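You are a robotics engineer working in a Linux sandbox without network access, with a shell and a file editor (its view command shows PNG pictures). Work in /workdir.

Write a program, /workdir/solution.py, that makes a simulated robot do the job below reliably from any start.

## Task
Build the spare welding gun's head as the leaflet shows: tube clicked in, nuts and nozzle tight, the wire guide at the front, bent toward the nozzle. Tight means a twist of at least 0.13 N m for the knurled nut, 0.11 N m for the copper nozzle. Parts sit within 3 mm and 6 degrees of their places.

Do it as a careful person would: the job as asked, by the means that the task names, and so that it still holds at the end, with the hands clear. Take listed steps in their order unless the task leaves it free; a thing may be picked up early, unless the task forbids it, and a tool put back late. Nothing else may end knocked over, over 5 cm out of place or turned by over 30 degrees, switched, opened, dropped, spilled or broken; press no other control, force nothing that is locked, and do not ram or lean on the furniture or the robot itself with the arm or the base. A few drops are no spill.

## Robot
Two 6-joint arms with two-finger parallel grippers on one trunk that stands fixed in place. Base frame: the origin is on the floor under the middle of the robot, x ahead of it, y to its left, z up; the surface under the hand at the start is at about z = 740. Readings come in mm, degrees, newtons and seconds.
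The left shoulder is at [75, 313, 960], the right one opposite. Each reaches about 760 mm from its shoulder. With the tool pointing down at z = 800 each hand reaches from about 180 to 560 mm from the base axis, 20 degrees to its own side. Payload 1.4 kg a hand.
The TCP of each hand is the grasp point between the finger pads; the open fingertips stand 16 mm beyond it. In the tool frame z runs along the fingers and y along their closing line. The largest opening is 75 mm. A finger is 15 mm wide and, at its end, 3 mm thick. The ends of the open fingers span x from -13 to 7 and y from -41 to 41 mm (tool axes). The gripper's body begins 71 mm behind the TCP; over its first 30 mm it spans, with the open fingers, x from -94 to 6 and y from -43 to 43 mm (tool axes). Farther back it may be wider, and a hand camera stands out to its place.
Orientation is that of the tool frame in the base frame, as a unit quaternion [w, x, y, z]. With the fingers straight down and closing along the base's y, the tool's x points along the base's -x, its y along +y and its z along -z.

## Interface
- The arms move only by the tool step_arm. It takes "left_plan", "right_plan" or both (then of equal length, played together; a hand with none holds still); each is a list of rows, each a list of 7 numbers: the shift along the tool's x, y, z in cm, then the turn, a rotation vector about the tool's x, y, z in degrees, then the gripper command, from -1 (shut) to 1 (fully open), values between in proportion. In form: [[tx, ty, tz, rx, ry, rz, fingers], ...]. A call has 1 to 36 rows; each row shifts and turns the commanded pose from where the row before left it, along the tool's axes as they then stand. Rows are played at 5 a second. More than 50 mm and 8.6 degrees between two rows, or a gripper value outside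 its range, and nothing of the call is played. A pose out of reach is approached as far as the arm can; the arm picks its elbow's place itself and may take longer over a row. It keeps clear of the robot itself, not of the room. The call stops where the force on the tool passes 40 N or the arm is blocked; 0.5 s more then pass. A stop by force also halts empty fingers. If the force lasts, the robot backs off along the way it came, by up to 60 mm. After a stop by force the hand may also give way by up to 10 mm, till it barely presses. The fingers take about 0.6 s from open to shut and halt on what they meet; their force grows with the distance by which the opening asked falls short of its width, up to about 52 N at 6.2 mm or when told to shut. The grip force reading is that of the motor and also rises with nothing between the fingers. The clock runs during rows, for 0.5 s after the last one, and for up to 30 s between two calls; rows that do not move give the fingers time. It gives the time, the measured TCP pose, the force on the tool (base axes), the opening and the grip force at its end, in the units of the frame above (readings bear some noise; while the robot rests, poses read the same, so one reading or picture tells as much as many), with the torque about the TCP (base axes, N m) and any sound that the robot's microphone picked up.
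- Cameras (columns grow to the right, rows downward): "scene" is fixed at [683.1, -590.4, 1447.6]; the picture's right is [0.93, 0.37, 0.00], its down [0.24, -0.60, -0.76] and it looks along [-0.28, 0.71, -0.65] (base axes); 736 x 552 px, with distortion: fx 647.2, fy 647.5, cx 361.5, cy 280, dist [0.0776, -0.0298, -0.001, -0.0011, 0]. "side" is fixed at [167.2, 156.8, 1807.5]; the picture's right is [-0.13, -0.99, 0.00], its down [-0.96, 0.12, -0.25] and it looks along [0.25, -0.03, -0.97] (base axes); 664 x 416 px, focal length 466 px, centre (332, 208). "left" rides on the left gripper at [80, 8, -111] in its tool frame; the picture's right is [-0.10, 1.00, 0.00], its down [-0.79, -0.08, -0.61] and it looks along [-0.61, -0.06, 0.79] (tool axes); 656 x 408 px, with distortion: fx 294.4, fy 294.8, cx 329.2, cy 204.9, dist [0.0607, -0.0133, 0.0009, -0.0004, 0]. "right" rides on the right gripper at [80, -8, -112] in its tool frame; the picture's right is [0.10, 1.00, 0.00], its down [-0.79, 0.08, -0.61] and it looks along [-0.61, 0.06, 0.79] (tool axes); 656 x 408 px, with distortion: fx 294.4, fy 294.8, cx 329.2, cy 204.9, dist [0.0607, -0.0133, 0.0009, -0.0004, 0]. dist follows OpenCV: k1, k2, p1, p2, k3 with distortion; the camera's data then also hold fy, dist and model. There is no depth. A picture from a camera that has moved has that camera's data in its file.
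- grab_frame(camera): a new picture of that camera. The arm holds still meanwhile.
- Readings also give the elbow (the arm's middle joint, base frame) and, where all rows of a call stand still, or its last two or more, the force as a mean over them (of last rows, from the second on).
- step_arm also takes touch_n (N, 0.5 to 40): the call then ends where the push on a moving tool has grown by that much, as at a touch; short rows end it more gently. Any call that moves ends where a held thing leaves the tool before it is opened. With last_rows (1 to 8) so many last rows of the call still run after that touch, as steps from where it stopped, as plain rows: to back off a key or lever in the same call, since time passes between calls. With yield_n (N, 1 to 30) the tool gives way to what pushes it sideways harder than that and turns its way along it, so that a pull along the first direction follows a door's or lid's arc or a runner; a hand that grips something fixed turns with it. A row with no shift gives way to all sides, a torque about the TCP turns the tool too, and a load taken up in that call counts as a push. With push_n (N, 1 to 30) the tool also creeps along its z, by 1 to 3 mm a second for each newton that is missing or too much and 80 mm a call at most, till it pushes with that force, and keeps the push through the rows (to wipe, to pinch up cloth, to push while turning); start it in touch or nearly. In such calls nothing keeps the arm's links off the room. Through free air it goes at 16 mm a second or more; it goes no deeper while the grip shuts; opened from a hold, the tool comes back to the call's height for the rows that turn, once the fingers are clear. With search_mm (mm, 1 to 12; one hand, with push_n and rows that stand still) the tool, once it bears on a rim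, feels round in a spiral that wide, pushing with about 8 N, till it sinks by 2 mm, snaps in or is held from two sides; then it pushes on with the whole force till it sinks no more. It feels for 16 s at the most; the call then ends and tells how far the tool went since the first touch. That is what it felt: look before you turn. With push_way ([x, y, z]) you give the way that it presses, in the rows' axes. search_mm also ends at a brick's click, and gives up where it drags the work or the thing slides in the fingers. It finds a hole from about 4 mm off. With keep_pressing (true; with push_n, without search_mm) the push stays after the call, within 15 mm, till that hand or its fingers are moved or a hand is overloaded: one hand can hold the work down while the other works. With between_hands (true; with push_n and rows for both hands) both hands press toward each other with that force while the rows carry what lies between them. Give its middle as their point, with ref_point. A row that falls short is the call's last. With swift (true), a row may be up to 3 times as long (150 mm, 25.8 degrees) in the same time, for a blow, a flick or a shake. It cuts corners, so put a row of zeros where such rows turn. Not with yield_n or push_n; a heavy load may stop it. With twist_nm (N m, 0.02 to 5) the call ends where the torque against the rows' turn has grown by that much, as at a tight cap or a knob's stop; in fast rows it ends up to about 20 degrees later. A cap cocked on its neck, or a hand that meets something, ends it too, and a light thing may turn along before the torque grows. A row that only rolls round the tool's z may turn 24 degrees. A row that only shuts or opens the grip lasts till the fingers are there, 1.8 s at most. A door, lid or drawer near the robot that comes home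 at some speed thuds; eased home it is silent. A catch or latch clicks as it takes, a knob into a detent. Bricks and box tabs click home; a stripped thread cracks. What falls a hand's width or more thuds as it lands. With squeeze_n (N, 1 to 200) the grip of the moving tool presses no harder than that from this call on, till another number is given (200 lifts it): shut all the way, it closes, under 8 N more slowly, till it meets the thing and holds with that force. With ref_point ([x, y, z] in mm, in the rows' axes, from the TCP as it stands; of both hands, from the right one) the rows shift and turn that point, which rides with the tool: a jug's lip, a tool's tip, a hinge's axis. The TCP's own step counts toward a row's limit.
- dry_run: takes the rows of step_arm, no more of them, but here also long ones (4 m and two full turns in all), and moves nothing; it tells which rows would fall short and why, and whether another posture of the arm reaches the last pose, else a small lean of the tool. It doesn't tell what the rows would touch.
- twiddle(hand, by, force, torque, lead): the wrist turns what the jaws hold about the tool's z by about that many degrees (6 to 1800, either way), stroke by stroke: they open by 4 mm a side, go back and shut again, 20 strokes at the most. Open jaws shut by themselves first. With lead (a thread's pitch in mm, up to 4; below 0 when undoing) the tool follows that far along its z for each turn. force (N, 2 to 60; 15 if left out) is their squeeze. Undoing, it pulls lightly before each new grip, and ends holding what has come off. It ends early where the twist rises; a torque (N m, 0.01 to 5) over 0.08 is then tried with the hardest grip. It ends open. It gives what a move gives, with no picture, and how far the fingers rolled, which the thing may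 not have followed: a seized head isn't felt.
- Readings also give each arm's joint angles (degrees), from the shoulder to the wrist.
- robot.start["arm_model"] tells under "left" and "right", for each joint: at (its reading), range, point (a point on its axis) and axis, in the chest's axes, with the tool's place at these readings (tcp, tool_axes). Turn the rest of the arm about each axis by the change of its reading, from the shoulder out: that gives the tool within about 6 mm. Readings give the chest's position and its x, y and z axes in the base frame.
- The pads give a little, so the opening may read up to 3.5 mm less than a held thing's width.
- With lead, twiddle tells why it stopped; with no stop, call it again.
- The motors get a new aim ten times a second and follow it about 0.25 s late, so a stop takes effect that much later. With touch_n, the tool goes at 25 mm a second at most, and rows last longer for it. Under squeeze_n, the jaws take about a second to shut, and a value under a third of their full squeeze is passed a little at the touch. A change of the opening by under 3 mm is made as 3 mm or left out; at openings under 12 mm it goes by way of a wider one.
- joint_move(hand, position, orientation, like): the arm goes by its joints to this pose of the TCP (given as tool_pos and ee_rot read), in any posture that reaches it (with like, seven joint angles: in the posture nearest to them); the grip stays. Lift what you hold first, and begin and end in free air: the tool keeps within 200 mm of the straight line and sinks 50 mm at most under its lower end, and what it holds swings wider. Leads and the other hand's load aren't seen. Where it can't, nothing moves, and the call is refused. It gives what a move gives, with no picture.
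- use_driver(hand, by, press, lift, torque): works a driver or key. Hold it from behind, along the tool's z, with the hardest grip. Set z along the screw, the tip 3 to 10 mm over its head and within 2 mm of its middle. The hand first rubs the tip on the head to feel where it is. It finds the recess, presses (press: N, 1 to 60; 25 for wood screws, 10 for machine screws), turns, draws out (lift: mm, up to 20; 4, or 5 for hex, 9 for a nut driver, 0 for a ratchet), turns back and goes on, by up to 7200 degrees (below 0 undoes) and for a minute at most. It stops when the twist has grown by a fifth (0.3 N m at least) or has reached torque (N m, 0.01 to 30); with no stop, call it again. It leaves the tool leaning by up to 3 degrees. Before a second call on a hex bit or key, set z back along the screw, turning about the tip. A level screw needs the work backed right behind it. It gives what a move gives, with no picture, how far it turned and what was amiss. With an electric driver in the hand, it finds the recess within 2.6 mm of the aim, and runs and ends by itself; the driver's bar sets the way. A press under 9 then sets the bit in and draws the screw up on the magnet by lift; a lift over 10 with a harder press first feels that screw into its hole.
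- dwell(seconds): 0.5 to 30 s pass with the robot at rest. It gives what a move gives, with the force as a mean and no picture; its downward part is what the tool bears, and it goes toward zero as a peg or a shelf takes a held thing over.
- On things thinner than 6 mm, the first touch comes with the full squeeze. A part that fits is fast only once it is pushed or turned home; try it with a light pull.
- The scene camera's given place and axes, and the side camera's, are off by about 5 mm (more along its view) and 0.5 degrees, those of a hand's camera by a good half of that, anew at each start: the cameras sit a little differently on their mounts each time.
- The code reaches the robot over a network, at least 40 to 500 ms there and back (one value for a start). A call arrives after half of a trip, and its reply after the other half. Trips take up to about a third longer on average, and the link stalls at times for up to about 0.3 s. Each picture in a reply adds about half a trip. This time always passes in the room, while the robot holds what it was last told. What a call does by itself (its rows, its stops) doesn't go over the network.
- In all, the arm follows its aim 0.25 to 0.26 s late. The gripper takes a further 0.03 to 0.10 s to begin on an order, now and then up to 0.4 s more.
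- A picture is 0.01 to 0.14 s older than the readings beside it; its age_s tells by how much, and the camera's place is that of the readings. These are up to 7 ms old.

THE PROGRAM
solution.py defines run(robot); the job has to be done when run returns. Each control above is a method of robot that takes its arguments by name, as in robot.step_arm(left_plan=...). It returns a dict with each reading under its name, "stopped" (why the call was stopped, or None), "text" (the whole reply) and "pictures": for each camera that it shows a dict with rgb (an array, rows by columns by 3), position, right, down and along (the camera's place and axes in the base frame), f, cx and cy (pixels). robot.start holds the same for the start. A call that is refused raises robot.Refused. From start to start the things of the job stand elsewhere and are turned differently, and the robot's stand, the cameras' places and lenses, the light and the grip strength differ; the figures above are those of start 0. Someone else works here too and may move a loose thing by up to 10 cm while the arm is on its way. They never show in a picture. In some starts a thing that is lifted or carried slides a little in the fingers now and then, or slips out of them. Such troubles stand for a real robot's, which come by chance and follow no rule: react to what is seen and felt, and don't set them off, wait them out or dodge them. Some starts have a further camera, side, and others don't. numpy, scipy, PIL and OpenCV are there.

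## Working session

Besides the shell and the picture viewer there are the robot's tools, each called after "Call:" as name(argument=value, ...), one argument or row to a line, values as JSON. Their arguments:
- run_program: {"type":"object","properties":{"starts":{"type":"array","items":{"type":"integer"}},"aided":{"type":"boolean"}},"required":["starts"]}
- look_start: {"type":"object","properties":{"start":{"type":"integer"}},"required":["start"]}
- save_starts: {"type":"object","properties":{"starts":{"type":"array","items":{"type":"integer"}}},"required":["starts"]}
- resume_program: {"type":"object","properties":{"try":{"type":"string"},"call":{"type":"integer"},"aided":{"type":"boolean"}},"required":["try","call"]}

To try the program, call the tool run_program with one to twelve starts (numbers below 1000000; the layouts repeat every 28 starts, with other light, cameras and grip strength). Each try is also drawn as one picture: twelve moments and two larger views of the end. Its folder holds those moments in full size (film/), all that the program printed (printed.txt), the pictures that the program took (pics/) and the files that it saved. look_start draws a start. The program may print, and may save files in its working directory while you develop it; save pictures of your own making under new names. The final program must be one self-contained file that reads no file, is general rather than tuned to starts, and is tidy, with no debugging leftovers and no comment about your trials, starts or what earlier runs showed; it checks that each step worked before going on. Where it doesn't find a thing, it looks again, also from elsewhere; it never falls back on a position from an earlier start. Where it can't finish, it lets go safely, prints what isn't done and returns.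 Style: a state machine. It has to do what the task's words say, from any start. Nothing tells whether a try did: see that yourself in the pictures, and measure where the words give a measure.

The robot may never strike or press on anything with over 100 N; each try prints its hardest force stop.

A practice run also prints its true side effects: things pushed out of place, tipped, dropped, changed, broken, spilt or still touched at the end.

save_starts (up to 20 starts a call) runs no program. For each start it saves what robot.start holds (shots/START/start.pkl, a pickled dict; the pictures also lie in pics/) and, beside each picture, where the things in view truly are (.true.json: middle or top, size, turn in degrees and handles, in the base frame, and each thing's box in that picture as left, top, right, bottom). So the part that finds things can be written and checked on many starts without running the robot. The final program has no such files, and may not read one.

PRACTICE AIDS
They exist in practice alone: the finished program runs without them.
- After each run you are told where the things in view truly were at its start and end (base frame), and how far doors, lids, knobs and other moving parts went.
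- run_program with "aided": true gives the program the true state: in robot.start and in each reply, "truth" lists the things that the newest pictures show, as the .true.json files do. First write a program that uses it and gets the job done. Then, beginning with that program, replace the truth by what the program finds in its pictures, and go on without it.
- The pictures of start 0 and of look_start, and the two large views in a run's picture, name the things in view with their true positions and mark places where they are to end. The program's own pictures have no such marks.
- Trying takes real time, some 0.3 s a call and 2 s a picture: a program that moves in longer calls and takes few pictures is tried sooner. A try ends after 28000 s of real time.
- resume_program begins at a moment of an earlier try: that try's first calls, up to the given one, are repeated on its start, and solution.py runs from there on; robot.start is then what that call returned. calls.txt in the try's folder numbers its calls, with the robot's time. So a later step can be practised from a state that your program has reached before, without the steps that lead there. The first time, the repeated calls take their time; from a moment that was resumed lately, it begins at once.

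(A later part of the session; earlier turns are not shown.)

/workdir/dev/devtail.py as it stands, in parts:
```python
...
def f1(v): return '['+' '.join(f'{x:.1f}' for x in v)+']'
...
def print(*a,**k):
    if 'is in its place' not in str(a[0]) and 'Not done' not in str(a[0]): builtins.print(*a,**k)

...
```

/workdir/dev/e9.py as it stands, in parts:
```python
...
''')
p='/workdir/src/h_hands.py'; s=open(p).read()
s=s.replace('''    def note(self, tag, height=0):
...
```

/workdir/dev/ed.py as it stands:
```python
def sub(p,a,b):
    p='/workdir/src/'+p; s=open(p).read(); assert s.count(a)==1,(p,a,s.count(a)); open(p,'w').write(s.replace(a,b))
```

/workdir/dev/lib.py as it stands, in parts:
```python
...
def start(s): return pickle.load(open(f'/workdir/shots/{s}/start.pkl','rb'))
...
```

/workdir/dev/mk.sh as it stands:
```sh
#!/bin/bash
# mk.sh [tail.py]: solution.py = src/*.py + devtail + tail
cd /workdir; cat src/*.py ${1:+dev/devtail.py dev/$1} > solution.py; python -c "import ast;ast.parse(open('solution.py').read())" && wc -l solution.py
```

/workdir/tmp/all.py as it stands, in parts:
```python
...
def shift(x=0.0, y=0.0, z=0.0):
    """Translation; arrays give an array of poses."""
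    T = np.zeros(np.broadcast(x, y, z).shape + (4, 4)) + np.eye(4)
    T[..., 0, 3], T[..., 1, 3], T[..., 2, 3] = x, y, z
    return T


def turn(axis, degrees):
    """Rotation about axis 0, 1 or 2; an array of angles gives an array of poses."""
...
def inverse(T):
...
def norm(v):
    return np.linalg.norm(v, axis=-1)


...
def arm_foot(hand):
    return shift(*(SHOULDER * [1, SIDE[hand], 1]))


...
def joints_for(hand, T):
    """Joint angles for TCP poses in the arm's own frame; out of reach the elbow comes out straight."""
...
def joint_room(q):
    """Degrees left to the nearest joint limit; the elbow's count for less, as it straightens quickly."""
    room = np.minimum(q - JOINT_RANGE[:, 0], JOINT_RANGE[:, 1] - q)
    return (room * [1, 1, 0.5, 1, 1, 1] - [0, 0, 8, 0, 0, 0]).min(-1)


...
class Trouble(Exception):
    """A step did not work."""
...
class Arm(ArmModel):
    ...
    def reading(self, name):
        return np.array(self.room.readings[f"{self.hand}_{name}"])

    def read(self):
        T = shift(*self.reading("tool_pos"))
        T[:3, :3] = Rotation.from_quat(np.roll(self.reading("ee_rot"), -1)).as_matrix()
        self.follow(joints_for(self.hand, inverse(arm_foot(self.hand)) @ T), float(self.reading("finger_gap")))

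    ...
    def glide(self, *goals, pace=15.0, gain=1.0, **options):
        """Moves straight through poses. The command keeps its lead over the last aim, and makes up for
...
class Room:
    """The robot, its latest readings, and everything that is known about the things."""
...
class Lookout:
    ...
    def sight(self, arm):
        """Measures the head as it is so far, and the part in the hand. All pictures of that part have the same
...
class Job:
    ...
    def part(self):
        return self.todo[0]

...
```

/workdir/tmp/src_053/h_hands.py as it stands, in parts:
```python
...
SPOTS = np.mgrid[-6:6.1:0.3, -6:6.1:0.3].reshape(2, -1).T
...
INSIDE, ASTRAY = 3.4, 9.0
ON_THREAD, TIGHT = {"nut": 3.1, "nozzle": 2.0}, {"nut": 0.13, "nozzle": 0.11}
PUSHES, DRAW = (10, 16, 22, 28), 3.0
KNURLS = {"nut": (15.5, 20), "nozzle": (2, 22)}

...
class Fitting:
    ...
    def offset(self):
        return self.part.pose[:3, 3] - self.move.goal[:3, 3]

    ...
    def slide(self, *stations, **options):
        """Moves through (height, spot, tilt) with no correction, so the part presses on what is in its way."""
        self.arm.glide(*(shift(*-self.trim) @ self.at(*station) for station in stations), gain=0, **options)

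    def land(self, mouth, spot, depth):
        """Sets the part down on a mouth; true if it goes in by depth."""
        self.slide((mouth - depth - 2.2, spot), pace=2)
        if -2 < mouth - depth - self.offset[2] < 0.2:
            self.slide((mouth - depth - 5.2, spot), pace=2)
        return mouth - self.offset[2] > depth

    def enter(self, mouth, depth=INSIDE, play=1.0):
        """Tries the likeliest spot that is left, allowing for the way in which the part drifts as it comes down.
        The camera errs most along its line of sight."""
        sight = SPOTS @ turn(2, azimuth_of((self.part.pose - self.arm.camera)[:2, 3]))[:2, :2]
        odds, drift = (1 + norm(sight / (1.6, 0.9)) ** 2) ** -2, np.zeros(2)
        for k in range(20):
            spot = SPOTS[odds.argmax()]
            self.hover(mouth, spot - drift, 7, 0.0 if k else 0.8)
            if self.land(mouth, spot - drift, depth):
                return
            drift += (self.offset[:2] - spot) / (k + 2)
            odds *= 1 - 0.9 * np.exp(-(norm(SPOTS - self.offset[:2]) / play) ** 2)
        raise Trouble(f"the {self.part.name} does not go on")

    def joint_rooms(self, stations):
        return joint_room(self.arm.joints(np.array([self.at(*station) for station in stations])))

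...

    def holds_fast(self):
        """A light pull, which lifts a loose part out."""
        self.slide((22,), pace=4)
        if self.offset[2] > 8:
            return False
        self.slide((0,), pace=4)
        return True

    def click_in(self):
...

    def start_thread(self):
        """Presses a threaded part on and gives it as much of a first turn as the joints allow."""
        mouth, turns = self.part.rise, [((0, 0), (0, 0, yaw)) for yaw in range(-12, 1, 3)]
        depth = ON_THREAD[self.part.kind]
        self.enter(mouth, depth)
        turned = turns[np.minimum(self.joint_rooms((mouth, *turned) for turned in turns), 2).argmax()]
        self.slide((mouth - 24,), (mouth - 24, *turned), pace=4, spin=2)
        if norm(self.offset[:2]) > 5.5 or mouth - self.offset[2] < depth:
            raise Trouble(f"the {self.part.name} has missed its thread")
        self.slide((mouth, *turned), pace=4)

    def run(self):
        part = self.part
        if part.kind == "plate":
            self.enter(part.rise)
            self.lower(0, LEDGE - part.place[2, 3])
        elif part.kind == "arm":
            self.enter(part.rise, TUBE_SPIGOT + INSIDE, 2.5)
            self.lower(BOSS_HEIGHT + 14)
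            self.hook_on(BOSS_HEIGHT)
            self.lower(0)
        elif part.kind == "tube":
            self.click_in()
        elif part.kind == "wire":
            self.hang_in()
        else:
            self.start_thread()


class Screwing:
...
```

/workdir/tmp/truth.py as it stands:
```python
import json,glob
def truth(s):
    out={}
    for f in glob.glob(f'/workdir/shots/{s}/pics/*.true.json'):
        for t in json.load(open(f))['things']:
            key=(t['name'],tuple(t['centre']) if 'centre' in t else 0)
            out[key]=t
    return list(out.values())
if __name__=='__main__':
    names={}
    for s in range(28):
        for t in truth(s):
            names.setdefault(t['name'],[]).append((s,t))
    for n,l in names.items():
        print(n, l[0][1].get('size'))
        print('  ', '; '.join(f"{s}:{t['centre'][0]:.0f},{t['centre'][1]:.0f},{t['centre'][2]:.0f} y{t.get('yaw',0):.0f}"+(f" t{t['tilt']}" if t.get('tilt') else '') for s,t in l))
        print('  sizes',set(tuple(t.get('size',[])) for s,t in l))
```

```bash
cd /workdir; cat > dev/pull.py <<'E'
def run(robot):
    room=Room(robot); arm=room.arms[1]; arm.opening=arm.told_opening=0.0
    T0=arm.tool; c=T0[:3,3]+[-3.3,1,0]
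    def go(x,y,z,yaw=0,tag='',look=True):
        arm.glide(shift(x,y,z)@shift(*c)@turn(2,yaw)@shift(*-c)@T0,pace=4,spin=2,gain=0)
        s=''
        if look:
            r=robot.grab_frame(camera='right'); t=min([t for t in r['truth'] if 'nut' in t['name']],key=lambda t:t['centre'][1]); s=f"{t['centre']} yaw {t['yaw']} tilt {t['tilt']} foot {t['foot_top_z'][0]}"
        print(tag,(x,y,z,yaw),f1((arm.tool-T0)[:3,3]),'F',f1(arm.reading('wrist_force')),s, room.readings['text'].partition('heard:')[2][:60])
        return t if look else None
    go(0,0,8,0,'up'); go(0,0,8,45,'back')
    for x,y in ((0,0),(0,2),(2,0),(-2,0),(0,-2),(2,2),(-2,2),(2,-2),(-2,-2),(0,4),(4,0),(-4,0),(0,-4)):
        go(x,y,6,45,'over',False); t=go(x,y,-11,45,'land')
        if t['foot_top_z'][0]<886: break
        go(x,y,8,45,'up',False)
    else: return
    yaw=45
    for press,by in ((-11,0),(-24,0),(-24,3),(-24,6),(-24,12),(-24,20)):
        go(x,y,press,yaw,'press',False); yaw-=by; go(x,y,press,yaw,f'turned {by}')
        t=go(x,y,5,yaw,'pull5')
        if t['foot_top_z'][0]<886: t=go(x,y,14,yaw,'pull14')
        if t['foot_top_z'][0]<886: go(x,y,22,yaw,'pull22'); break
E
dev/mk.sh pull.py
```

```text
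2461 solution.py
```

Call:
resume_program(
  try="053_start412",
  call=286,
  aided=true,
)

```text
start 412: the program ran to its end; ended at 644 s after 23 calls; force stops 0; side effects: gh nut0 is still touched; picture: runs/055_start412/film.png
truly, at the start (base frame, mm): collimator lens middle [329.0, 85.0, 746.0], turned 111.0 degrees; focus lens middle [453.0, 62.0, 746.0], turned -158.0 degrees; seal frame middle [612.0, -147.0, 744.0], turned 77.0 degrees; cover glass middle [422.0, 194.0, 746.0], turned 125.0 degrees; front plate middle [554.0, 142.0, 752.0], turned -103.0 degrees; guide arm middle [599.0, -52.0, 746.0], turned -23.0 degrees; wire guide middle [561.0, -332.0, 800.0], turned -90.0 degrees; knurled nut middle [285.0, -123.0, 750.0], turned -11.0 degrees; knurled nut middle [397.0, -55.0, 750.0], turned 23.0 degrees; scale tube middle [483.0, -332.0, 783.0], turned -90.0 degrees; copper nozzle middle [357.0, -196.0, 758.0], turned -56.0 degrees
truly, at the end (base frame, mm): collimator lens middle [498.0, -83.0, 828.0], turned 90.0 degrees; focus lens middle [498.0, -83.0, 840.0], turned -90.0 degrees; seal frame middle [498.0, -83.0, 850.0], turned 90.0 degrees; cover glass middle [498.0, -82.0, 861.0], turned 90.0 degrees; front plate middle [498.0, -83.0, 879.0], turned -90.0 degrees; guide arm middle [599.0, -52.0, 746.0], turned -23.0 degrees; wire guide middle [561.0, -332.0, 800.0], turned -90.0 degrees; knurled nut middle [545.0, -98.0, 890.0], turned -156.0 degrees; knurled nut middle [498.0, -56.0, 889.0], turned -49.0 degrees; scale tube middle [483.0, -332.0, 783.0], turned -90.0 degrees; copper nozzle middle [357.0, -196.0, 758.0], turned -56.0 degrees; gun leaflet middle [801.0, -107.0, 873.0], turned -93.0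 degrees
up (0, 0, 8, 0) [-0.8 -0.2 4.5] F [-1.0 -0.3 -1.0] [498.0, -110.0, 903.0] yaw 159.0 tilt 1 foot 893.0 
back (0, 0, 8, 45) [44.6 11.8 -6.8] F [-3.5 -1.0 -0.8] [544.0, -99.0, 889.0] yaw -156.0 tilt 17 foot 876.0 
over (0, 0, 6, 45) [43.4 12.1 -9.9] F [-3.3 -0.6 0.0]  
land (0, 0, -11, 45) [48.2 13.3 -23.2] F [-2.9 -0.5 -0.4] [558.0, -96.0, 877.0] yaw -156.0 tilt 17 foot 864.0 
press (0, 0, -11, 45) [49.0 13.2 -21.8] F [-2.4 -0.2 0.1]  
turned 0 (0, 0, -11, 45) [49.0 13.2 -21.7] F [-1.6 -1.0 0.7] [558.0, -96.0, 877.0] yaw -156.0 tilt 17 foot 864.0 
pull5 (0, 0, 5, 45) [45.0 12.4 -5.9] F [-2.5 -1.3 0.0] [551.0, -97.0, 889.0] yaw -156.0 tilt 16 foot 875.0 
pull14 (0, 0, 14, 45) [43.1 11.9 2.0] F [-1.7 -0.1 0.2] [555.0, -96.0, 903.0] yaw -156.0 tilt 18 foot 889.0 
press (0, 0, -24, 45) [50.2 13.6 -51.2] F [2.1 0.1 -2.3]  
turned 0 (0, 0, -24, 45) [51.4 14.0 -46.9] F [1.6 0.3 -1.0] [561.0, -95.0, 860.0] yaw -156.0 tilt 19 foot 846.0 
pull5 (0, 0, 5, 45) [44.4 12.4 -16.4] F [3.3 0.5 -0.5] [548.0, -98.0, 886.0] yaw -156.0 tilt 18 foot 872.0 
pull14 (0, 0, 14, 45) [44.1 12.3 -1.1] F [-2.6 0.0 0.0] [543.0, -99.0, 889.0] yaw -156.0 tilt 16 foot 876.0 
pull22 (0, 0, 22, 45) [48.8 13.5 25.2] F [-2.1 -1.7 2.0] [548.0, -98.0, 900.0] yaw -156.0 tilt 17 foot 886.0
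```

```bash
cd /workdir/dev; python - <<'E'
exec(open('lib.py').read())
T=shift(501.3,-110,903.9); T[:3,:3]=Rotation.from_quat(np.roll([-0.134,0.76,0.627,0.109],-1)).as_matrix(); c=T[:3,3]+[-3.3,1,0]
for yaw in (-6,0,6,12,18,24,45):
    q=joints_for('right',inverse(arm_foot('right'))@shift(*c)@turn(2,yaw)@shift(*-c)@T); print(yaw,q,joint_room(q))
E
sed -i 's/,45,/,21,/g; s/yaw=45/yaw=21/; s/(-24,12),(-24,20)/(-24,12)/' pull.py; cd ..; dev/mk.sh pull.py
```

```text
-6 [ 12.5   36.84  78.85  57.9   71.14 120.53] -2.526559329908821
0 [ 12.09  39.87  73.76  62.18  70.54 113.76] 4.237478628792772
6 [ 11.82  43.17  68.11  66.77  70.2  107.12] 10.881350557141744
12 [ 11.7   46.79  61.77  71.69  70.11 100.61] 15.885875571097941
18 [11.71 50.85 54.54 77.03 70.25 94.25] 10.972560395129435
24 [11.85 55.56 45.91 83.02 70.61 88.04] 4.976349928076871
45 [ 13.2   72.82  13.76 104.33  73.27  67.55] -16.33248744458568
2461 solution.py
```

Call:
resume_program(
  try="053_start412",
  call=286,
  aided=true,
)

```text
start 412: the program ran to its end; ended at 667 s after 42 calls; force stops 0; side effects: gh nut0 is still touched; picture: runs/056_start412/film.png
truly, at the start (base frame, mm): collimator lens middle [329.0, 85.0, 746.0], turned 111.0 degrees; focus lens middle [453.0, 62.0, 746.0], turned -158.0 degrees; seal frame middle [612.0, -147.0, 744.0], turned 77.0 degrees; cover glass middle [422.0, 194.0, 746.0], turned 125.0 degrees; front plate middle [554.0, 142.0, 752.0], turned -103.0 degrees; guide arm middle [599.0, -52.0, 746.0], turned -23.0 degrees; wire guide middle [561.0, -332.0, 800.0], turned -90.0 degrees; knurled nut middle [285.0, -123.0, 750.0], turned -11.0 degrees; knurled nut middle [397.0, -55.0, 750.0], turned 23.0 degrees; scale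 tube middle [483.0, -332.0, 783.0], turned -90.0 degrees; copper nozzle middle [357.0, -196.0, 758.0], turned -56.0 degrees
truly, at the end (base frame, mm): collimator lens middle [498.0, -83.0, 828.0], turned 90.0 degrees; focus lens middle [498.0, -83.0, 840.0], turned -90.0 degrees; seal frame middle [498.0, -83.0, 850.0], turned 90.0 degrees; cover glass middle [498.0, -82.0, 861.0], turned 90.0 degrees; front plate middle [498.0, -83.0, 879.0], turned -90.0 degrees; guide arm middle [599.0, -52.0, 746.0], turned -23.0 degrees; wire guide middle [561.0, -332.0, 800.0], turned -90.0 degrees; knurled nut middle [498.0, -108.0, 894.0], turned 173.0 degrees; knurled nut middle [498.0, -56.0, 889.0], turned -49.0 degrees; scale tube middle [483.0, -332.0, 783.0], turned -90.0 degrees; copper nozzle middle [357.0, -196.0, 758.0], turned -56.0 degrees; gun leaflet middle [801.0, -107.0, 873.0], turned -93.0 degrees
up (0, 0, 8, 0) [-0.8 -0.2 4.5] F [-1.0 -0.3 -1.0] [498.0, -110.0, 903.0] yaw 159.0 tilt 1 foot 893.0 
back (0, 0, 8, 21) [0.0 0.8 7.9] F [-5.1 -1.2 -1.9] [498.0, -108.0, 904.0] yaw 180.0 tilt 1 foot 894.0 
over (0, 0, 6, 21) [0.2 1.2 7.3] F [-1.8 0.1 -0.5]  
land (0, 0, -11, 21) [0.5 2.5 1.7] F [2.7 -0.6 4.5] [499.0, -107.0, 898.0] yaw 179.0 tilt 0 foot 888.0 
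up (0, 0, 8, 21) [0.3 2.6 7.6] F [-1.6 0.1 -0.8]  
over (0, 2, 6, 21) [0.3 4.1 7.7] F [2.1 -0.3 0.9]  
land (0, 2, -11, 21) [1.1 4.4 1.8] F [1.7 -1.0 4.0] [500.0, -106.0, 899.0] yaw 180.0 tilt 1 foot 888.0 
up (0, 2, 8, 21) [-0.7 4.5 6.6] F [-9.1 -1.3 -1.4]  
over (2, 0, 6, 21) [1.6 3.2 7.4] F [-3.7 -0.4 -1.3]  
land (2, 0, -11, 21) [2.1 4.5 1.8] F [2.2 0.4 5.1] [501.0, -106.0, 899.0] yaw 179.0 tilt 1 foot 888.0 
up (2, 0, 8, 21) [2.4 3.3 8.3] F [5.0 -0.3 0.1]  
over (-2, 0, 6, 21) [0.0 2.8 5.1] F [3.5 0.1 2.3]  
land (-2, 0, -11, 21) [-1.1 1.9 0.2] F [6.0 -0.1 5.2] [498.0, -108.0, 894.0] yaw 176.0 tilt 0 foot 884.0 
press (-2, 0, -11, 21) [-1.2 1.9 0.2] F [5.2 -0.7 6.3]  
turned 0 (-2, 0, -11, 21) [-1.2 1.9 0.2] F [6.1 -0.6 6.4] [498.0, -108.0, 894.0] yaw 176.0 tilt 0 foot 884.0 
pull5 (-2, 0, 5, 21) [-1.4 2.1 0.8] F [-3.5 -0.7 -2.1] [498.0, -108.0, 894.0] yaw 177.0 tilt 0 foot 884.0 
pull14 (-2, 0, 14, 21) [-2.2 2.0 9.3] F [4.5 -0.2 -0.6] [497.0, -108.0, 902.0] yaw 177.0 tilt 0 foot 892.0 
press (-2, 0, -24, 21) [-1.4 1.9 -0.6] F [3.6 -1.6 8.3]  
turned 0 (-2, 0, -24, 21) [-1.4 2.0 -0.6] F [2.3 -0.8 7.9] [498.0, -108.0, 894.0] yaw 176.0 tilt 0 foot 884.0 
pull5 (-2, 0, 5, 21) [-1.4 2.0 0.7] F [-2.3 -1.4 -2.1] [498.0, -108.0, 894.0] yaw 176.0 tilt 0 foot 884.0 
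pull14 (-2, 0, 14, 21) [-2.6 1.6 8.3] F [-6.5 -0.8 -1.4] [497.0, -108.0, 902.0] yaw 177.0 tilt 0 foot 891.0 
press (-2, 0, -24, 21) [-1.5 1.7 -0.6] F [5.0 -0.6 9.7]  
turned 3 (-2, 0, -24, 18) [-1.4 1.5 -1.0] F [4.0 -1.3 7.4] [498.0, -108.0, 894.0] yaw 172.0 tilt 0 foot 884.0 
pull5 (-2, 0, 5, 18) [-1.6 1.6 0.3] F [-6.3 -0.7 -3.4] [498.0, -108.0, 894.0] yaw 173.0 tilt 0 foot 884.0 
pull14 (-2, 0, 14, 18) [-1.7 1.5 0.8] F [-2.8 0.1 -4.8] [498.0, -108.0, 894.0] yaw 173.0 tilt 0 foot 884.0 
pull22 (-2, 0, 22, 18) [-1.4 0.6 1.2] F [-2.0 0.4 -6.9] [498.0, -108.0, 894.0] yaw 173.0 tilt 0 foot 884.0
```

```bash
cd /workdir/dev; python - <<'E'
from ed import sub
sub('h_hands.py','''    def enter(self, mouth, depth=INSIDE, play=1.0):
        """Tries the likeliest spot that is left, allowing for the way in which the part drifts as it comes down.
        The camera errs most along its line of sight."""
''','''    def enter(self, mouth, depth=INSIDE, play=1.0, proof=lambda: True):
        """Tries the likeliest spot that is left, until the part goes in and passes a proof. It allows for the way
        in which the part drifts as it comes down. The camera errs most along its line of sight."""
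''')
sub('h_hands.py','''            if self.land(mouth, spot - drift, depth):
                return
            drift += (self.offset[:2] - spot) / (k + 2)
            odds *= 1 - 0.9 * np.exp(-(norm(SPOTS - self.offset[:2]) / play) ** 2)
''','''            inside = self.land(mouth, spot - drift, depth)
            landed = self.offset[:2]
            if inside and proof():
                return
            drift += (landed - spot) / (k + 2)
            odds *= 1 - 0.9 * np.exp(-(norm(SPOTS - landed) / play) ** 2)
''')
sub('h_hands.py','''    def holds_fast(self):
        """A light pull, which lifts a loose part out."""
        self.slide((22,), pace=4)
        if self.offset[2] > 8:
            return False
        self.slide((0,), pace=4)
        return True
''','''    def holds_fast(self, *station):
        """A light pull, which lifts a loose part out."""
        height = self.offset[2]
        self.slide((height + PULL, *station), pace=4)
        if self.offset[2] > height + 0.4 * PULL:
            return False
        self.slide((height, *station), pace=4)
        return True
''')
sub('h_hands.py','''PUSHES, DRAW = (10, 16, 22, 28), 3.0
''','''PUSHES, DRAW, PULL = (10, 16, 22, 28), 3.0, 19.0
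''')
sub('h_hands.py','''    def start_thread(self):
        """Presses a threaded part on and gives it as much of a first turn as the joints allow."""
        mouth, turns = self.part.rise, [((0, 0), (0, 0, yaw)) for yaw in range(-12, 1, 3)]
        depth = ON_THREAD[self.part.kind]
        self.enter(mouth, depth)
        turned = turns[np.minimum(self.joint_rooms((mouth, *turned) for turned in turns), 2).argmax()]
        self.slide((mouth - 24,), (mouth - 24, *turned), pace=4, spin=2)
        if norm(self.offset[:2]) > 5.5 or mouth - self.offset[2] < depth:
            raise Trouble(f"the {self.part.name} has missed its thread")
        self.slide((mouth, *turned), pace=4)
''','''    def start_thread(self):
        """Presses a threaded part on and gives it as much of a first turn as the joints allow; true if it catches."""
        mouth, turns = self.part.rise, [((0, 0), (0, 0, yaw)) for yaw in range(-12, 0, 3)]
        turned = turns[np.minimum(self.joint_rooms((mouth, *turned) for turned in turns), 2).argmax()]
        self.slide((mouth - 24,), (mouth - 24, *turned), pace=4, spin=2)
        if norm(self.offset[:2]) > 5.5:
            raise Trouble(f"the {self.part.name} has missed its thread")
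        return self.holds_fast(*turned)
''')
sub('h_hands.py','''        else:
            self.start_thread()
''','''        else:
            self.enter(part.rise, ON_THREAD[part.kind], proof=self.start_thread)
''')
E
cd ..; grep -h -B2 -A2 "holds_" runs/0[345]*/trace.txt | cut -c1-150 | head -40; cat > solution.py <<'E'
def run(robot):
    print(robot.start['text'][:1500]); print(robot.start['stopped'])
    for t in robot.start.get('truth',[]):
        if 'nut' in t['name']: print({k:t[k] for k in t if k not in('box','handles')})
E
```

```text
  [381] press moved [-1.3 -0.4 -0.2] rot [-0.1 0.2 0.3] dq [0.0 0.0 0.0 0.0 0.0 0.0] F [0.2 0.0 0.3] gap 13.5
  [382] press moved [-0.0 -0.4 -0.2] rot [-0.2 0.1 0.0] dq [-0.0 0.1 -0.3 0.5 0.1 0.0] F [-2.4 -1.7 -0.6] gap 13.5
  [383] holds_ off [0.1 0.2 -14.4] rot [-0.6 -0.5 0.4] lead [-0.1 0.5 15.5] F [1.5 1.1 -2.9] 
  [384] holds_ off [-0.2 0.7 1.1] rot [0.2 0.2 0.3] lead [-0.5 0.9 0.2] F [1.3 1.4 0.0] 
[385] t=600 CHECK scale tube
  inspect [-0.1 0.1 1.3 -0.2 0.0 0.0] v118 q0.83 c0.98 
--
  [480] press moved [-1.7 -0.6 -1.0] rot [0.1 0.2 0.4] dq [0.0 0.0 0.0 0.0 0.0 0.0] F [1.1 1.1 0.1] gap 13.6
  [481] press moved [0.8 -0.5 2.1] rot [-0.3 -0.2 0.2] dq [-0.1 -0.4 0.3 -0.5 0.3 -0.1] F [-3.6 -1.1 -2.7] gap 13.6
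  [482] holds_ off [3.2 -4.1 -1.3] rot [-1.0 -0.5 -0.1] lead [-1.5 5.5 9.5] F [0.5 0.2 -0.1] 
  [490] hover  off [-2.3 1.0 1.2] rot [0.2 0.3 -0.0] lead [-2.4 5.7 12.8] F [-7.0 -4.9 -3.5] v99 scal q0.77 c0.78 n69 
  [491] land   off [-1.6 1.2 1.0] rot [0.5 0.7 0.1] lead [-0.1 3.9 11.5] F [3.6 1.9 -0.1] 
--
  [496] press moved [-2.1 0.3 -2.7] rot [0.3 0.5 0.6] dq [0.0 0.0 0.0 0.0 0.0 0.0] F [0.6 1.3 1.1] gap 13.6
  [497] press moved [0.2 0.4 0.1] rot [0.3 0.1 0.3] dq [-0.2 -0.4 -0.3 -0.5 0.1 0.0] F [-2.8 -2.4 -2.2] gap 13.6
  [498] holds_ off [0.6 -0.6 2.8] rot [0.0 0.3 0.4] lead [-2.0 5.2 9.7] F [5.6 4.8 1.8] 
  [506] hover  off [-0.8 0.5 4.5] rot [-0.0 -0.0 -0.0] lead [-3.3 4.4 8.2] F [4.5 3.2 1.6] v103 scal q0.72 c0.76 n76 
  [507] land   off [-1.4 0.4 -2.2] rot [0.0 0.1 0.0] lead [-1.8 4.2 11.0] F [7.5 5.0 0.9] 
```

Call:
resume_program(
  try="053_start415",
  call=347,
  aided=true,
)

```text
start 415: the program ran to its end; ended at 878 s after 0 calls; force stops 0; side effects: none; picture: runs/057_start415/film.png
truly, at the start (base frame, mm): collimator lens middle [508.0, 150.0, 746.0], turned -86.0 degrees; focus lens middle [299.0, 159.0, 746.0], turned 78.0 degrees; seal frame middle [621.0, 166.0, 744.0], turned 133.0 degrees; cover glass middle [508.0, 276.0, 746.0], turned 12.0 degrees; front plate middle [628.0, 0.0, 752.0], turned -7.0 degrees; guide arm middle [422.0, 154.0, 746.0], turned -52.0 degrees; wire guide middle [561.0, -232.0, 800.0], turned -90.0 degrees; knurled nut middle [341.0, -66.0, 750.0], turned -95.0 degrees; knurled nut middle [396.0, 46.0, 750.0], turned -30.0 degrees; scale tube middle [483.0, -232.0, 783.0], turned -90.0 degrees; copper nozzle middle [406.0, -208.0, 749.0], turned -135.0 degrees; blue work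 t-shirt middle [496.0, -609.0, 777.0], its own corners (two of the hem, then the upper outer ends) [[397.0, -649.0, 742.0], [490.0, -575.0, 743.0], [405.0, -495.0, 741.0], [448.0, -665.0, 741.0]], the middle of its top edge [603.0, -506.0, 742.0], 14% lying open
truly, at the end (base frame, mm): collimator lens middle [498.0, 17.0, 828.0], turned -90.0 degrees; focus lens middle [498.0, 17.0, 840.0], turned 90.0 degrees; seal frame middle [498.0, 18.0, 850.0], turned 90.0 degrees; cover glass middle [498.0, 17.0, 861.0], turned -90.0 degrees; front plate middle [498.0, 17.0, 879.0], turned -90.0 degrees; guide arm middle [422.0, 154.0, 746.0], turned -52.0 degrees; wire guide middle [561.0, -232.0, 800.0], turned -90.0 degrees; knurled nut middle [498.0, 44.0, 889.0], turned -76.0 degrees; knurled nut middle [365.0, -124.0, 750.0], turned 90.0 degrees; scale tube middle [483.0, -232.0, 783.0], turned -90.0 degrees; copper nozzle middle [406.0, -208.0, 749.0], turned -135.0 degrees; blue work t-shirt middle [496.0, -609.0, 777.0], its own corners (two of the hem, then the upper outer ends) [[397.0, -649.0, 742.0], [490.0, -575.0, 743.0], [405.0, -495.0, 741.0], [448.0, -665.0, 741.0]], the middle of its top edge [603.0, -506.0, 742.0], 14% lying open
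t: 877.6
left_tool_pos: [323.8, -130.0, 793.5]
left_ee_rot: [0.406, -0.026, 0.913, -0.037]
left_wrist_force: [0.5, 2.7, 0.7]
left_moment: [-0.03, 0.01, 0.01]
left_finger_gap: 38.1
left_finger_force: 0.0
left_joint angles: [67.9, 45.9, 0.0, 91.5, 16.7, 132.0, 61.0]
left_elbow: [139.1, 106.1, 1144.0]
left hand out of reach, approached as far as the arm can: row 2 (row 2: the arm would meet the robot's body; short by 4.0 mm and 3.0 degrees)
right_tool_pos: [322.2, -395.5, 1052.0]
right_ee_rot: [0.23, 0.167, 0.958, -0.038]
right_wrist_force: [0.4, -0.1, 0.3]
right_moment: [0.04, 0.0, 0.02]
right_finger_gap: 48.1
right_finger_force: 0.0
right_joint angles: [-20.2, -11.7, 0.0, 99.9, 64.8, 89.5, -0.3]
right_elbow: [28.1, -288.2, 1218.0]
left joints allow a turn about the tool's z of: [130.0, -50.0]
chest position: [-0.1, 0.0, 960.2]
chest axes: [[1.0, 0.0, 0.0], [0.0, 1.0, 0.0], [0.0, 0.0, 1.0]]
None
{'name': 'knurled nut', 'centre': [498.0, 44.0, 889.0], 'size': [20.0, 20.0, 21.0], 'yaw': -76.0, 'tilt': 0, 'foot_top_z': [879.0, 900.0]}
{'name': 'knurled nut', 'centre': [365.0, -124.0, 750.0], 'size': [20.0, 20.0, 21.0], 'yaw': 90.0, 'tilt': 90, 'foot_top_z': [738.0, 762.0]}
```

```bash
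cd /workdir; cp tmp/solution_053.py solution.py; sed -n 336,430p runs/053_start415/calls.txt | awk '{printf "%s:%s%s ",$1,$2,substr($4,1,1)}'; ls runs/057*/ runs/057*/pics | head -30
```

```text
336:842.9j 337:844.5s 338:846.5s 339:853.5s 340:854.0g 341:856.5s 342:857.9s 343:859.3s 344:861.6s 345:875.2s 346:875.8g 347:877.6s 348:878.8j 349:880.4s 350:882.9s 351:887.5s 352:890.9s 353:891.4g 354:894.8s 355:895.2g 356:899.0s 357:899.4g 358:915.9s 359:922.4s 360:922.9g 361:925.0s 362:926.2j 363:927.8s 364:929.5s 365:935.4s 366:938.4s 367:938.9g 368:942.2s 369:942.6g 370:946.3s 371:946.7g 372:963.6s 373:969.9s 374:970.4g 375:972.5s 376:974.5s 377:977.0s 378:981.6s 379:984.7s 380:985.1g 381:988.5s 382:988.9g 383:992.7s 384:993.1g 385:1011.8s 386:1012.4g 387:1014.5s 388:1015.8s 389:1016.4g 390:1018.1s 391:1019.4s 392:1020.6s 393:1022.6s 394:1023.8j 395:1025.4s 396:1028.0s 397:1031.7s 398:1032.2g 399:1035.6s 400:1036.1g 401:1039.8s 402:1040.3g 403:1057.6s 404:1064.0s 405:1064.5g 406:1066.7s 407:1067.8j 408:1069.5s 409:1072.1s 410:1076.8s 411:1079.8s 412:1080.2g 413:1083.6s 414:1084.0g 415:1087.8s 416:1088.3g 417:1106.6s 418:1107.1g 419:1109.2s 420:1110.6s 421:1111.1g 422:1113.0s 423:1114.2s 424:1115.4s 425:1117.0s 426:1118.1j 427:1119.7s 428:1122.4s 429:1125.8s 430:1126.3g runs/057_start415/:
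calls.txt
film
film.png
printed.txt
solution.pyls: cannot access 'runs/057*/pics': No such file or directory
```

```bash
cd /workdir; cmp solution.py tmp/solution_053.py && echo same; diff -r src tmp/src_053; ls; ls runs 2>/dev/null | tail
```

```text
same
diff -r src/h_hands.py tmp/src_053/h_hands.py
14c14
< PUSHES, DRAW, PULL = (10, 16, 22, 28), 3.0, 19.0
---
> PUSHES, DRAW = (10, 16, 22, 28), 3.0
73,75c73,75
<     def enter(self, mouth, depth=INSIDE, play=1.0, proof=lambda: True):
<         """Tries the likeliest spot that is left, until the part goes in and passes a proof. It allows for the way
<         in which the part drifts as it comes down. The camera errs most along its line of sight."""
---
>     def enter(self, mouth, depth=INSIDE, play=1.0):
>         """Tries the likeliest spot that is left, allowing for the way in which the part drifts as it comes down.
>         The camera errs most along its line of sight."""
81,83c81
<             inside = self.land(mouth, spot - drift, depth)
<             landed = self.offset[:2]
<             if inside and proof():
---
>             if self.land(mouth, spot - drift, depth):
85,86c83,84
<             drift += (landed - spot) / (k + 2)
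<             odds *= 1 - 0.9 * np.exp(-(norm(SPOTS - landed) / play) ** 2)
---
>             drift += (self.offset[:2] - spot) / (k + 2)
>             odds *= 1 - 0.9 * np.exp(-(norm(SPOTS - self.offset[:2]) / play) ** 2)
131c129
<     def holds_fast(self, *station):
---
>     def holds_fast(self):
133,135c131,132
<         height = self.offset[2]
<         self.slide((height + PULL, *station), pace=4)
<         if self.offset[2] > height + 0.4 * PULL:
---
>         self.slide((22,), pace=4)
>         if self.offset[2] > 8:
137c134
<         self.slide((height, *station), pace=4)
---
>         self.slide((0,), pace=4)
177,178c174,177
<         """Presses a threaded part on and gives it as much of a first turn as the joints allow; true if it catches."""
<         mouth, turns = self.part.rise, [((0, 0), (0, 0, yaw)) for yaw in range(-12, 0, 3)]
---
>         """Presses a threaded part on and gives it as much of a first turn as the joints allow."""
>         mouth, turns = self.part.rise, [((0, 0), (0, 0, yaw)) for yaw in range(-12, 1, 3)]
>         depth = ON_THREAD[self.part.kind]
>         self.enter(mouth, depth)
181c180
<         if norm(self.offset[:2]) > 5.5:
---
>         if norm(self.offset[:2]) > 5.5 or mouth - self.offset[2] < depth:
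183c182
<         return self.holds_fast(*turned)
---
>         self.slide((mouth, *turned), pace=4)
200c199
<             self.enter(part.rise, ON_THREAD[part.kind], proof=self.start_thread)
---
>             self.start_thread()
dev
pics
runs
shots
solution.py
src
start0
tmp
053_start412
053_start413
053_start414
053_start415
053_start417
053_start420
054_start412
055_start412
056_start412
057_start415
```

```bash
cd /workdir; cat src/h_hands.py
```

```text
# ---------------------------------------------------------------------------------------------
# Fitting a held part, and turning a threaded one
# ---------------------------------------------------------------------------------------------

SPOTS = np.mgrid[-6:6.1:0.3, -6:6.1:0.3].reshape(2, -1).T
DIAGONALS = [np.array([x, y]) / math.sqrt(2) for y in (-1, 1) for x in (-1, 1)]
ROCKING = ((1.5, 0), (2.2, 1.5), (3, -1.5), (3.8, 1.5), (4.6, -1.5), (5.4, 1.5))
HOOKING = ((8, 10, 3), (5, 10, 9), (-7, 10, 9), (-8, 10, -12), (-12, 3, -4))
LEDGE, BOSS_HEIGHT, TUBE_SPIGOT = 139.0, 12.0, 8.0
INSIDE, ASTRAY = 3.4, 9.0
ON_THREAD, TIGHT = {"nut": 3.1, "nozzle": 2.0}, {"nut": 0.13, "nozzle": 0.11}
PUSHES, DRAW, PULL = (10, 16, 22, 28), 3.0, 19.0
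KNURLS = {"nut": (15.5, 20), "nozzle": (2, 22)}


def leaning(height, corner, tilt, yaw=0.0, push=8.0):
    """A station in which the part leans, and is pushed, toward one of its corners."""
    return height, push * corner, (-tilt * corner[1], tilt * corner[0], yaw)


class Fitting:
    """Brings a held part into its place. Heights are counted from there."""

    def __init__(self, lookout, move):
        self.lookout, self.move, self.arm, self.part = lookout, move, move.arm, move.part

    def at(self, height, spot=(0, 0), tilt=(0, 0, 0)):
        """The tool's pose that puts the part there."""
        goal = self.move.goal
        middle = goal[:3, 3]
        return twist([*middle + (*spot, height), *tilt]) @ shift(*-middle) @ goal @ inverse(self.part.node.pose)

    @property
    def offset(self):
        return self.part.pose[:3, 3] - self.move.goal[:3, 3]

    def feasible(self):
        """Whether the hand, as the part now lies in it, can go all the way."""
        q = self.arm.joints(np.array([self.at(height) for height in (0, self.part.rise + 10)]))
        points = self.lookout.room.obstacles()
        gaps = [shape.clearance(poses, points, 5) for shape, poses in self.arm.bodies(q, self.arm.gap)[:-1]]
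        return joint_room(q).min() > 1 and np.min(gaps) > -3

    def hover(self, mouth, spot, sweep, gain):
        """Brings the part just above a mouth, by sight. It comes from the same side each time, which
        takes up the play of the joints. What it still misses by is kept as the trim of the next moves."""
        away = self.move.goal[:2, 3] - self.arm.home[:2]
        side = spot + sweep * np.array([-away[1], away[0]]) / norm(away)
        stations = (mouth + 10, spot), (mouth + 10, side), (mouth + 8, spot), (mouth + 4, spot)
        for _ in range(4):
            self.arm.glide(*(self.at(*station) for station in stations), pace=6, gain=gain)
            self.lookout.sight(self.arm)
            off, gain = self.offset - (*spot, mouth + 4), 0.7
            self.trim = off * [0.4, 0.4, 1]
            if norm(off[:2]) < 0.9 and abs(off[2]) < 3:
                return
        if norm(off) > ASTRAY or off[2] < -5:
            raise Trouble(f"the {self.part.name} cannot be brought over its place")

    def slide(self, *stations, **options):
        """Moves through (height, spot, tilt) with no correction, so the part presses on what is in its way."""
        self.arm.glide(*(shift(*-self.trim) @ self.at(*station) for station in stations), gain=0, **options)

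    def land(self, mouth, spot, depth):
        """Sets the part down on a mouth; true if it goes in by depth."""
        self.slide((mouth - depth - 2.2, spot), pace=2)
        if -2 < mouth - depth - self.offset[2] < 0.2:
            self.slide((mouth - depth - 5.2, spot), pace=2)
        return mouth - self.offset[2] > depth

    def enter(self, mouth, depth=INSIDE, play=1.0, proof=lambda: True):
        """Tries the likeliest spot that is left, until the part goes in and passes a proof. It allows for the way
        in which the part drifts as it comes down. The camera errs most along its line of sight."""
        sight = SPOTS @ turn(2, azimuth_of((self.part.pose - self.arm.camera)[:2, 3]))[:2, :2]
        odds, drift = (1 + norm(sight / (1.6, 0.9)) ** 2) ** -2, np.zeros(2)
        for k in range(20):
            spot = SPOTS[odds.argmax()]
            self.hover(mouth, spot - drift, 7, 0.0 if k else 0.8)
            inside = self.land(mouth, spot - drift, depth)
            landed = self.offset[:2]
            if inside and proof():
                return
            drift += (landed - spot) / (k + 2)
            odds *= 1 - 0.9 * np.exp(-(norm(SPOTS - landed) / play) ** 2)
        raise Trouble(f"the {self.part.name} does not go on")

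    def joint_rooms(self, stations):
        return joint_room(self.arm.joints(np.array([self.at(*station) for station in stations])))

    def corners(self, height, tilt):
        """The corners toward which the part can lean, those that leave the joints most room first."""
        room = self.joint_rooms(leaning(height, corner, tilt) for corner in DIAGONALS)
        return [DIAGONALS[k] for k in np.argsort(-room) if room[k] >= min(2, room.max())]

    def hook_on(self, mouth):
        """The ring fits the boss too closely to be aimed at it. So it is set down askew, with one corner
        hanging beside the boss, and drawn back until that corner catches and the ring drops."""
        corners = self.corners(mouth, 10)
        for k, yaw in enumerate((0, 2, -2, 0, 4, -4, 6, -6)):
            self.slide(*(leaning(mouth + z, corners[k % len(corners)], tilt, yaw, push)
                         for z, tilt, push in HOOKING), pace=3, spin=2)
            if mouth - self.offset[2] > INSIDE:
                return
            self.hover(mouth + 6, np.zeros(2), 2, 0.0)
        raise Trouble(f"the {self.part.name} does not go onto the boss")

    def lower(self, floor, ledge=None):
        """Slides the part down to a height. It leans to pass the ledge where the studs get thicker;
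        where it sticks it is rocked, toward each corner in turn."""
        aim, straight, corners = self.offset[2], True, self.corners(self.offset[2], 5)
        if ledge is not None:
            aim = ledge - 8
            self.slide(*(leaning(height, corners[0], 3.5) for height in (self.offset[2], aim)), pace=3, spin=2)
        for k in range(18):
            height = self.offset[2]
            if norm(self.offset[:2]) > ASTRAY:
                raise Trouble(f"the {self.part.name} has gone beside its place")
            if height > max(aim + 6, floor + 8):
                self.slide(*(leaning(aim, corners[k % len(corners)], *way) for way in ROCKING), pace=5, spin=1.2)
                straight = False
            elif aim > floor - 7 or not straight:
                aim, straight = max(min(height, aim) - 12, floor - 7), True
                self.slide((aim,), pace=4)
            else:
                self.slide((floor - 1,), pace=4)
                return
        raise Trouble(f"the {self.part.name} sticks on its way down")

    def holds_fast(self, *station):
        """A light pull, which lifts a loose part out."""
        height = self.offset[2]
        self.slide((height + PULL, *station), pace=4)
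        if self.offset[2] > height + 0.4 * PULL:
            return False
        self.slide((height, *station), pace=4)
        return True

    def click_in(self):
        for _ in range(3):
            self.enter(self.part.rise)
            self.lower(0)
            if self.arm.press(self.part.pose[:3, 3], PUSHES) or self.holds_fast():
                return
        raise Trouble(f"the {self.part.name} does not click in")

    def creep(self, start, stop, height, spot):
        """Takes the aim from one height toward another in small steps, until the part has passed a height."""
        way = np.sign(stop - start)
        for aim in np.arange(start, stop, 2.5 * way):
            self.slide((aim, spot), pace=3)
            if way * (self.offset[2] - height) > 0:
                return True
        return False

    def hang_in(self):
        """The wire guide tips the guide arm as far as the play of its ring allows. So it is lifted again, which
        lets the arm lie flat, and draws the arm forward until the ring bears on the boss, before it is let down."""
        self.enter(self.part.rise, depth=5.5)
        middle = ((self.part.place - self.move.goal)[0, 3], 0)
        self.slide((9, middle, (3, 0, 0)), (-2, middle, (3, 0, 0)), pace=3, spin=2)
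        for _ in range(3):
            self.creep(2, 20, self.offset[2] + 3.5, middle)
            socket, lifted = apply(self.part.pose, 10 * EZ), self.offset[2]
            self.arm.bear(socket, -DRAW * EY)
            seated = self.creep(lifted - 2, -12, 1.0, middle)
            astray = norm(self.offset[:2]) > ASTRAY
            self.arm.bear(socket, (0.7 if seated else 1) * DRAW * EY)
            if astray:
                raise Trouble(f"the {self.part.name} has gone beside its socket")
            if seated:
                return
        raise Trouble(f"the {self.part.name} sticks in its socket")

    def start_thread(self):
        """Presses a threaded part on and gives it as much of a first turn as the joints allow; true if it catches."""
        mouth, turns = self.part.rise, [((0, 0), (0, 0, yaw)) for yaw in range(-12, 0, 3)]
        turned = turns[np.minimum(self.joint_rooms((mouth, *turned) for turned in turns), 2).argmax()]
        self.slide((mouth - 24,), (mouth - 24, *turned), pace=4, spin=2)
        if norm(self.offset[:2]) > 5.5:
            raise Trouble(f"the {self.part.name} has missed its thread")
        return self.holds_fast(*turned)

    def run(self):
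        part = self.part
        if part.kind == "plate":
            self.enter(part.rise)
            self.lower(0, LEDGE - part.place[2, 3])
        elif part.kind == "arm":
            self.enter(part.rise, TUBE_SPIGOT + INSIDE, 2.5)
            self.lower(BOSS_HEIGHT + 14)
            self.hook_on(BOSS_HEIGHT)
            self.lower(0)
        elif part.kind == "tube":
            self.click_in()
        elif part.kind == "wire":
            self.hang_in()
        else:
            self.enter(part.rise, ON_THREAD[part.kind], proof=self.start_thread)


class Screwing:
    """Turns a threaded part clockwise, in the longest strokes that one of the hands can make.
    The open hand swings back at a height that is clear, and dips to grip."""

    DIP = 3.5

    def __init__(self, room, part):
        self.part, grasps, choices = part, turning_grasps(*KNURLS[part.kind]), []
        for arm in room.arms:
            reach = Reach(arm, part, grasps, part.goal, 0, SWINGING)
            reach.test()
            worst = reach.costs
            for steps in range(1, 10):
                worst = np.maximum(worst, np.roll(reach.costs, -steps, 0))
                best = np.unravel_index(worst.argmin(), worst.shape)
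                choices.append((worst[best] + 40 / steps, arm, reach, steps, *best))
        cost, self.arm, reach, steps, last, k = min(choices, key=lambda choice: choice[0])
        if not np.isfinite(cost):
            raise Trouble(f"neither hand can turn the {part.name}")
        self.grasp = shift(z=-self.DIP) @ part.turns[last] @ grasps.holds[k] @ grasps.hands[k]
        self.arc, self.width, self.opening = 15.0 * steps, grasps.widths[k], reach.openings[last, k]
        self.upward = reach.upward[(last + steps) % len(part.turns), k]
        self.angle = self.arc

    def at(self, angle, lift=0.0):
        return self.part.goal @ shift(z=lift) @ turn(2, angle) @ self.grasp

    def swing(self, angle, hop=0.0, **options):
        """Moves round the part's axis, higher by hop on the way."""
        angles = np.linspace(self.angle, angle, 2 + int(abs(angle - self.angle) / 10))[1:]
        stopped = self.arm.glide(*(self.at(a, hop * (a != angle)) for a in angles), gain=0, **options)
        short = heading(self.grasp @ inverse(self.at(angle)) @ self.arm.tool @ inverse(self.grasp)) if stopped else 0
        self.angle = angle + short
        return stopped or ""

    def stroke(self, torque):
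        """Takes a new grip and turns; gives the angle turned and whether the torque ended it."""
        arm = self.arm
        arm.opening = self.opening
        if self.angle < self.arc:
            self.swing(self.arc, self.DIP)
        arm.settle(self.at(self.arc), 2.0, 1.5, 2)
        arm.shut(200)
        if abs(arm.gap - self.width + 1.5) > 3.5:
            raise Trouble(f"the {self.part.name} is not between the fingers")
        stopped = self.swing(0.0, -6.0, twist_nm=torque)
        if stopped and "torque" not in stopped:
            raise Trouble(f"the hand lost the {self.part.name} or was stopped while turning it")
        return self.arc - self.angle, bool(stopped)

    def run(self):
        """Spins the part down, tightens it, and proves that it then bears more than the twist asked."""
        for _ in range(int(4500 / self.arc)):
            if self.stroke(0.1)[1]:
                self.stroke(0.2)
                angle, stopped = self.stroke(TIGHT[self.part.kind] + 0.02)
                if stopped and angle < 30:
                    return
        raise Trouble(f"the {self.part.name} does not get tight")
```

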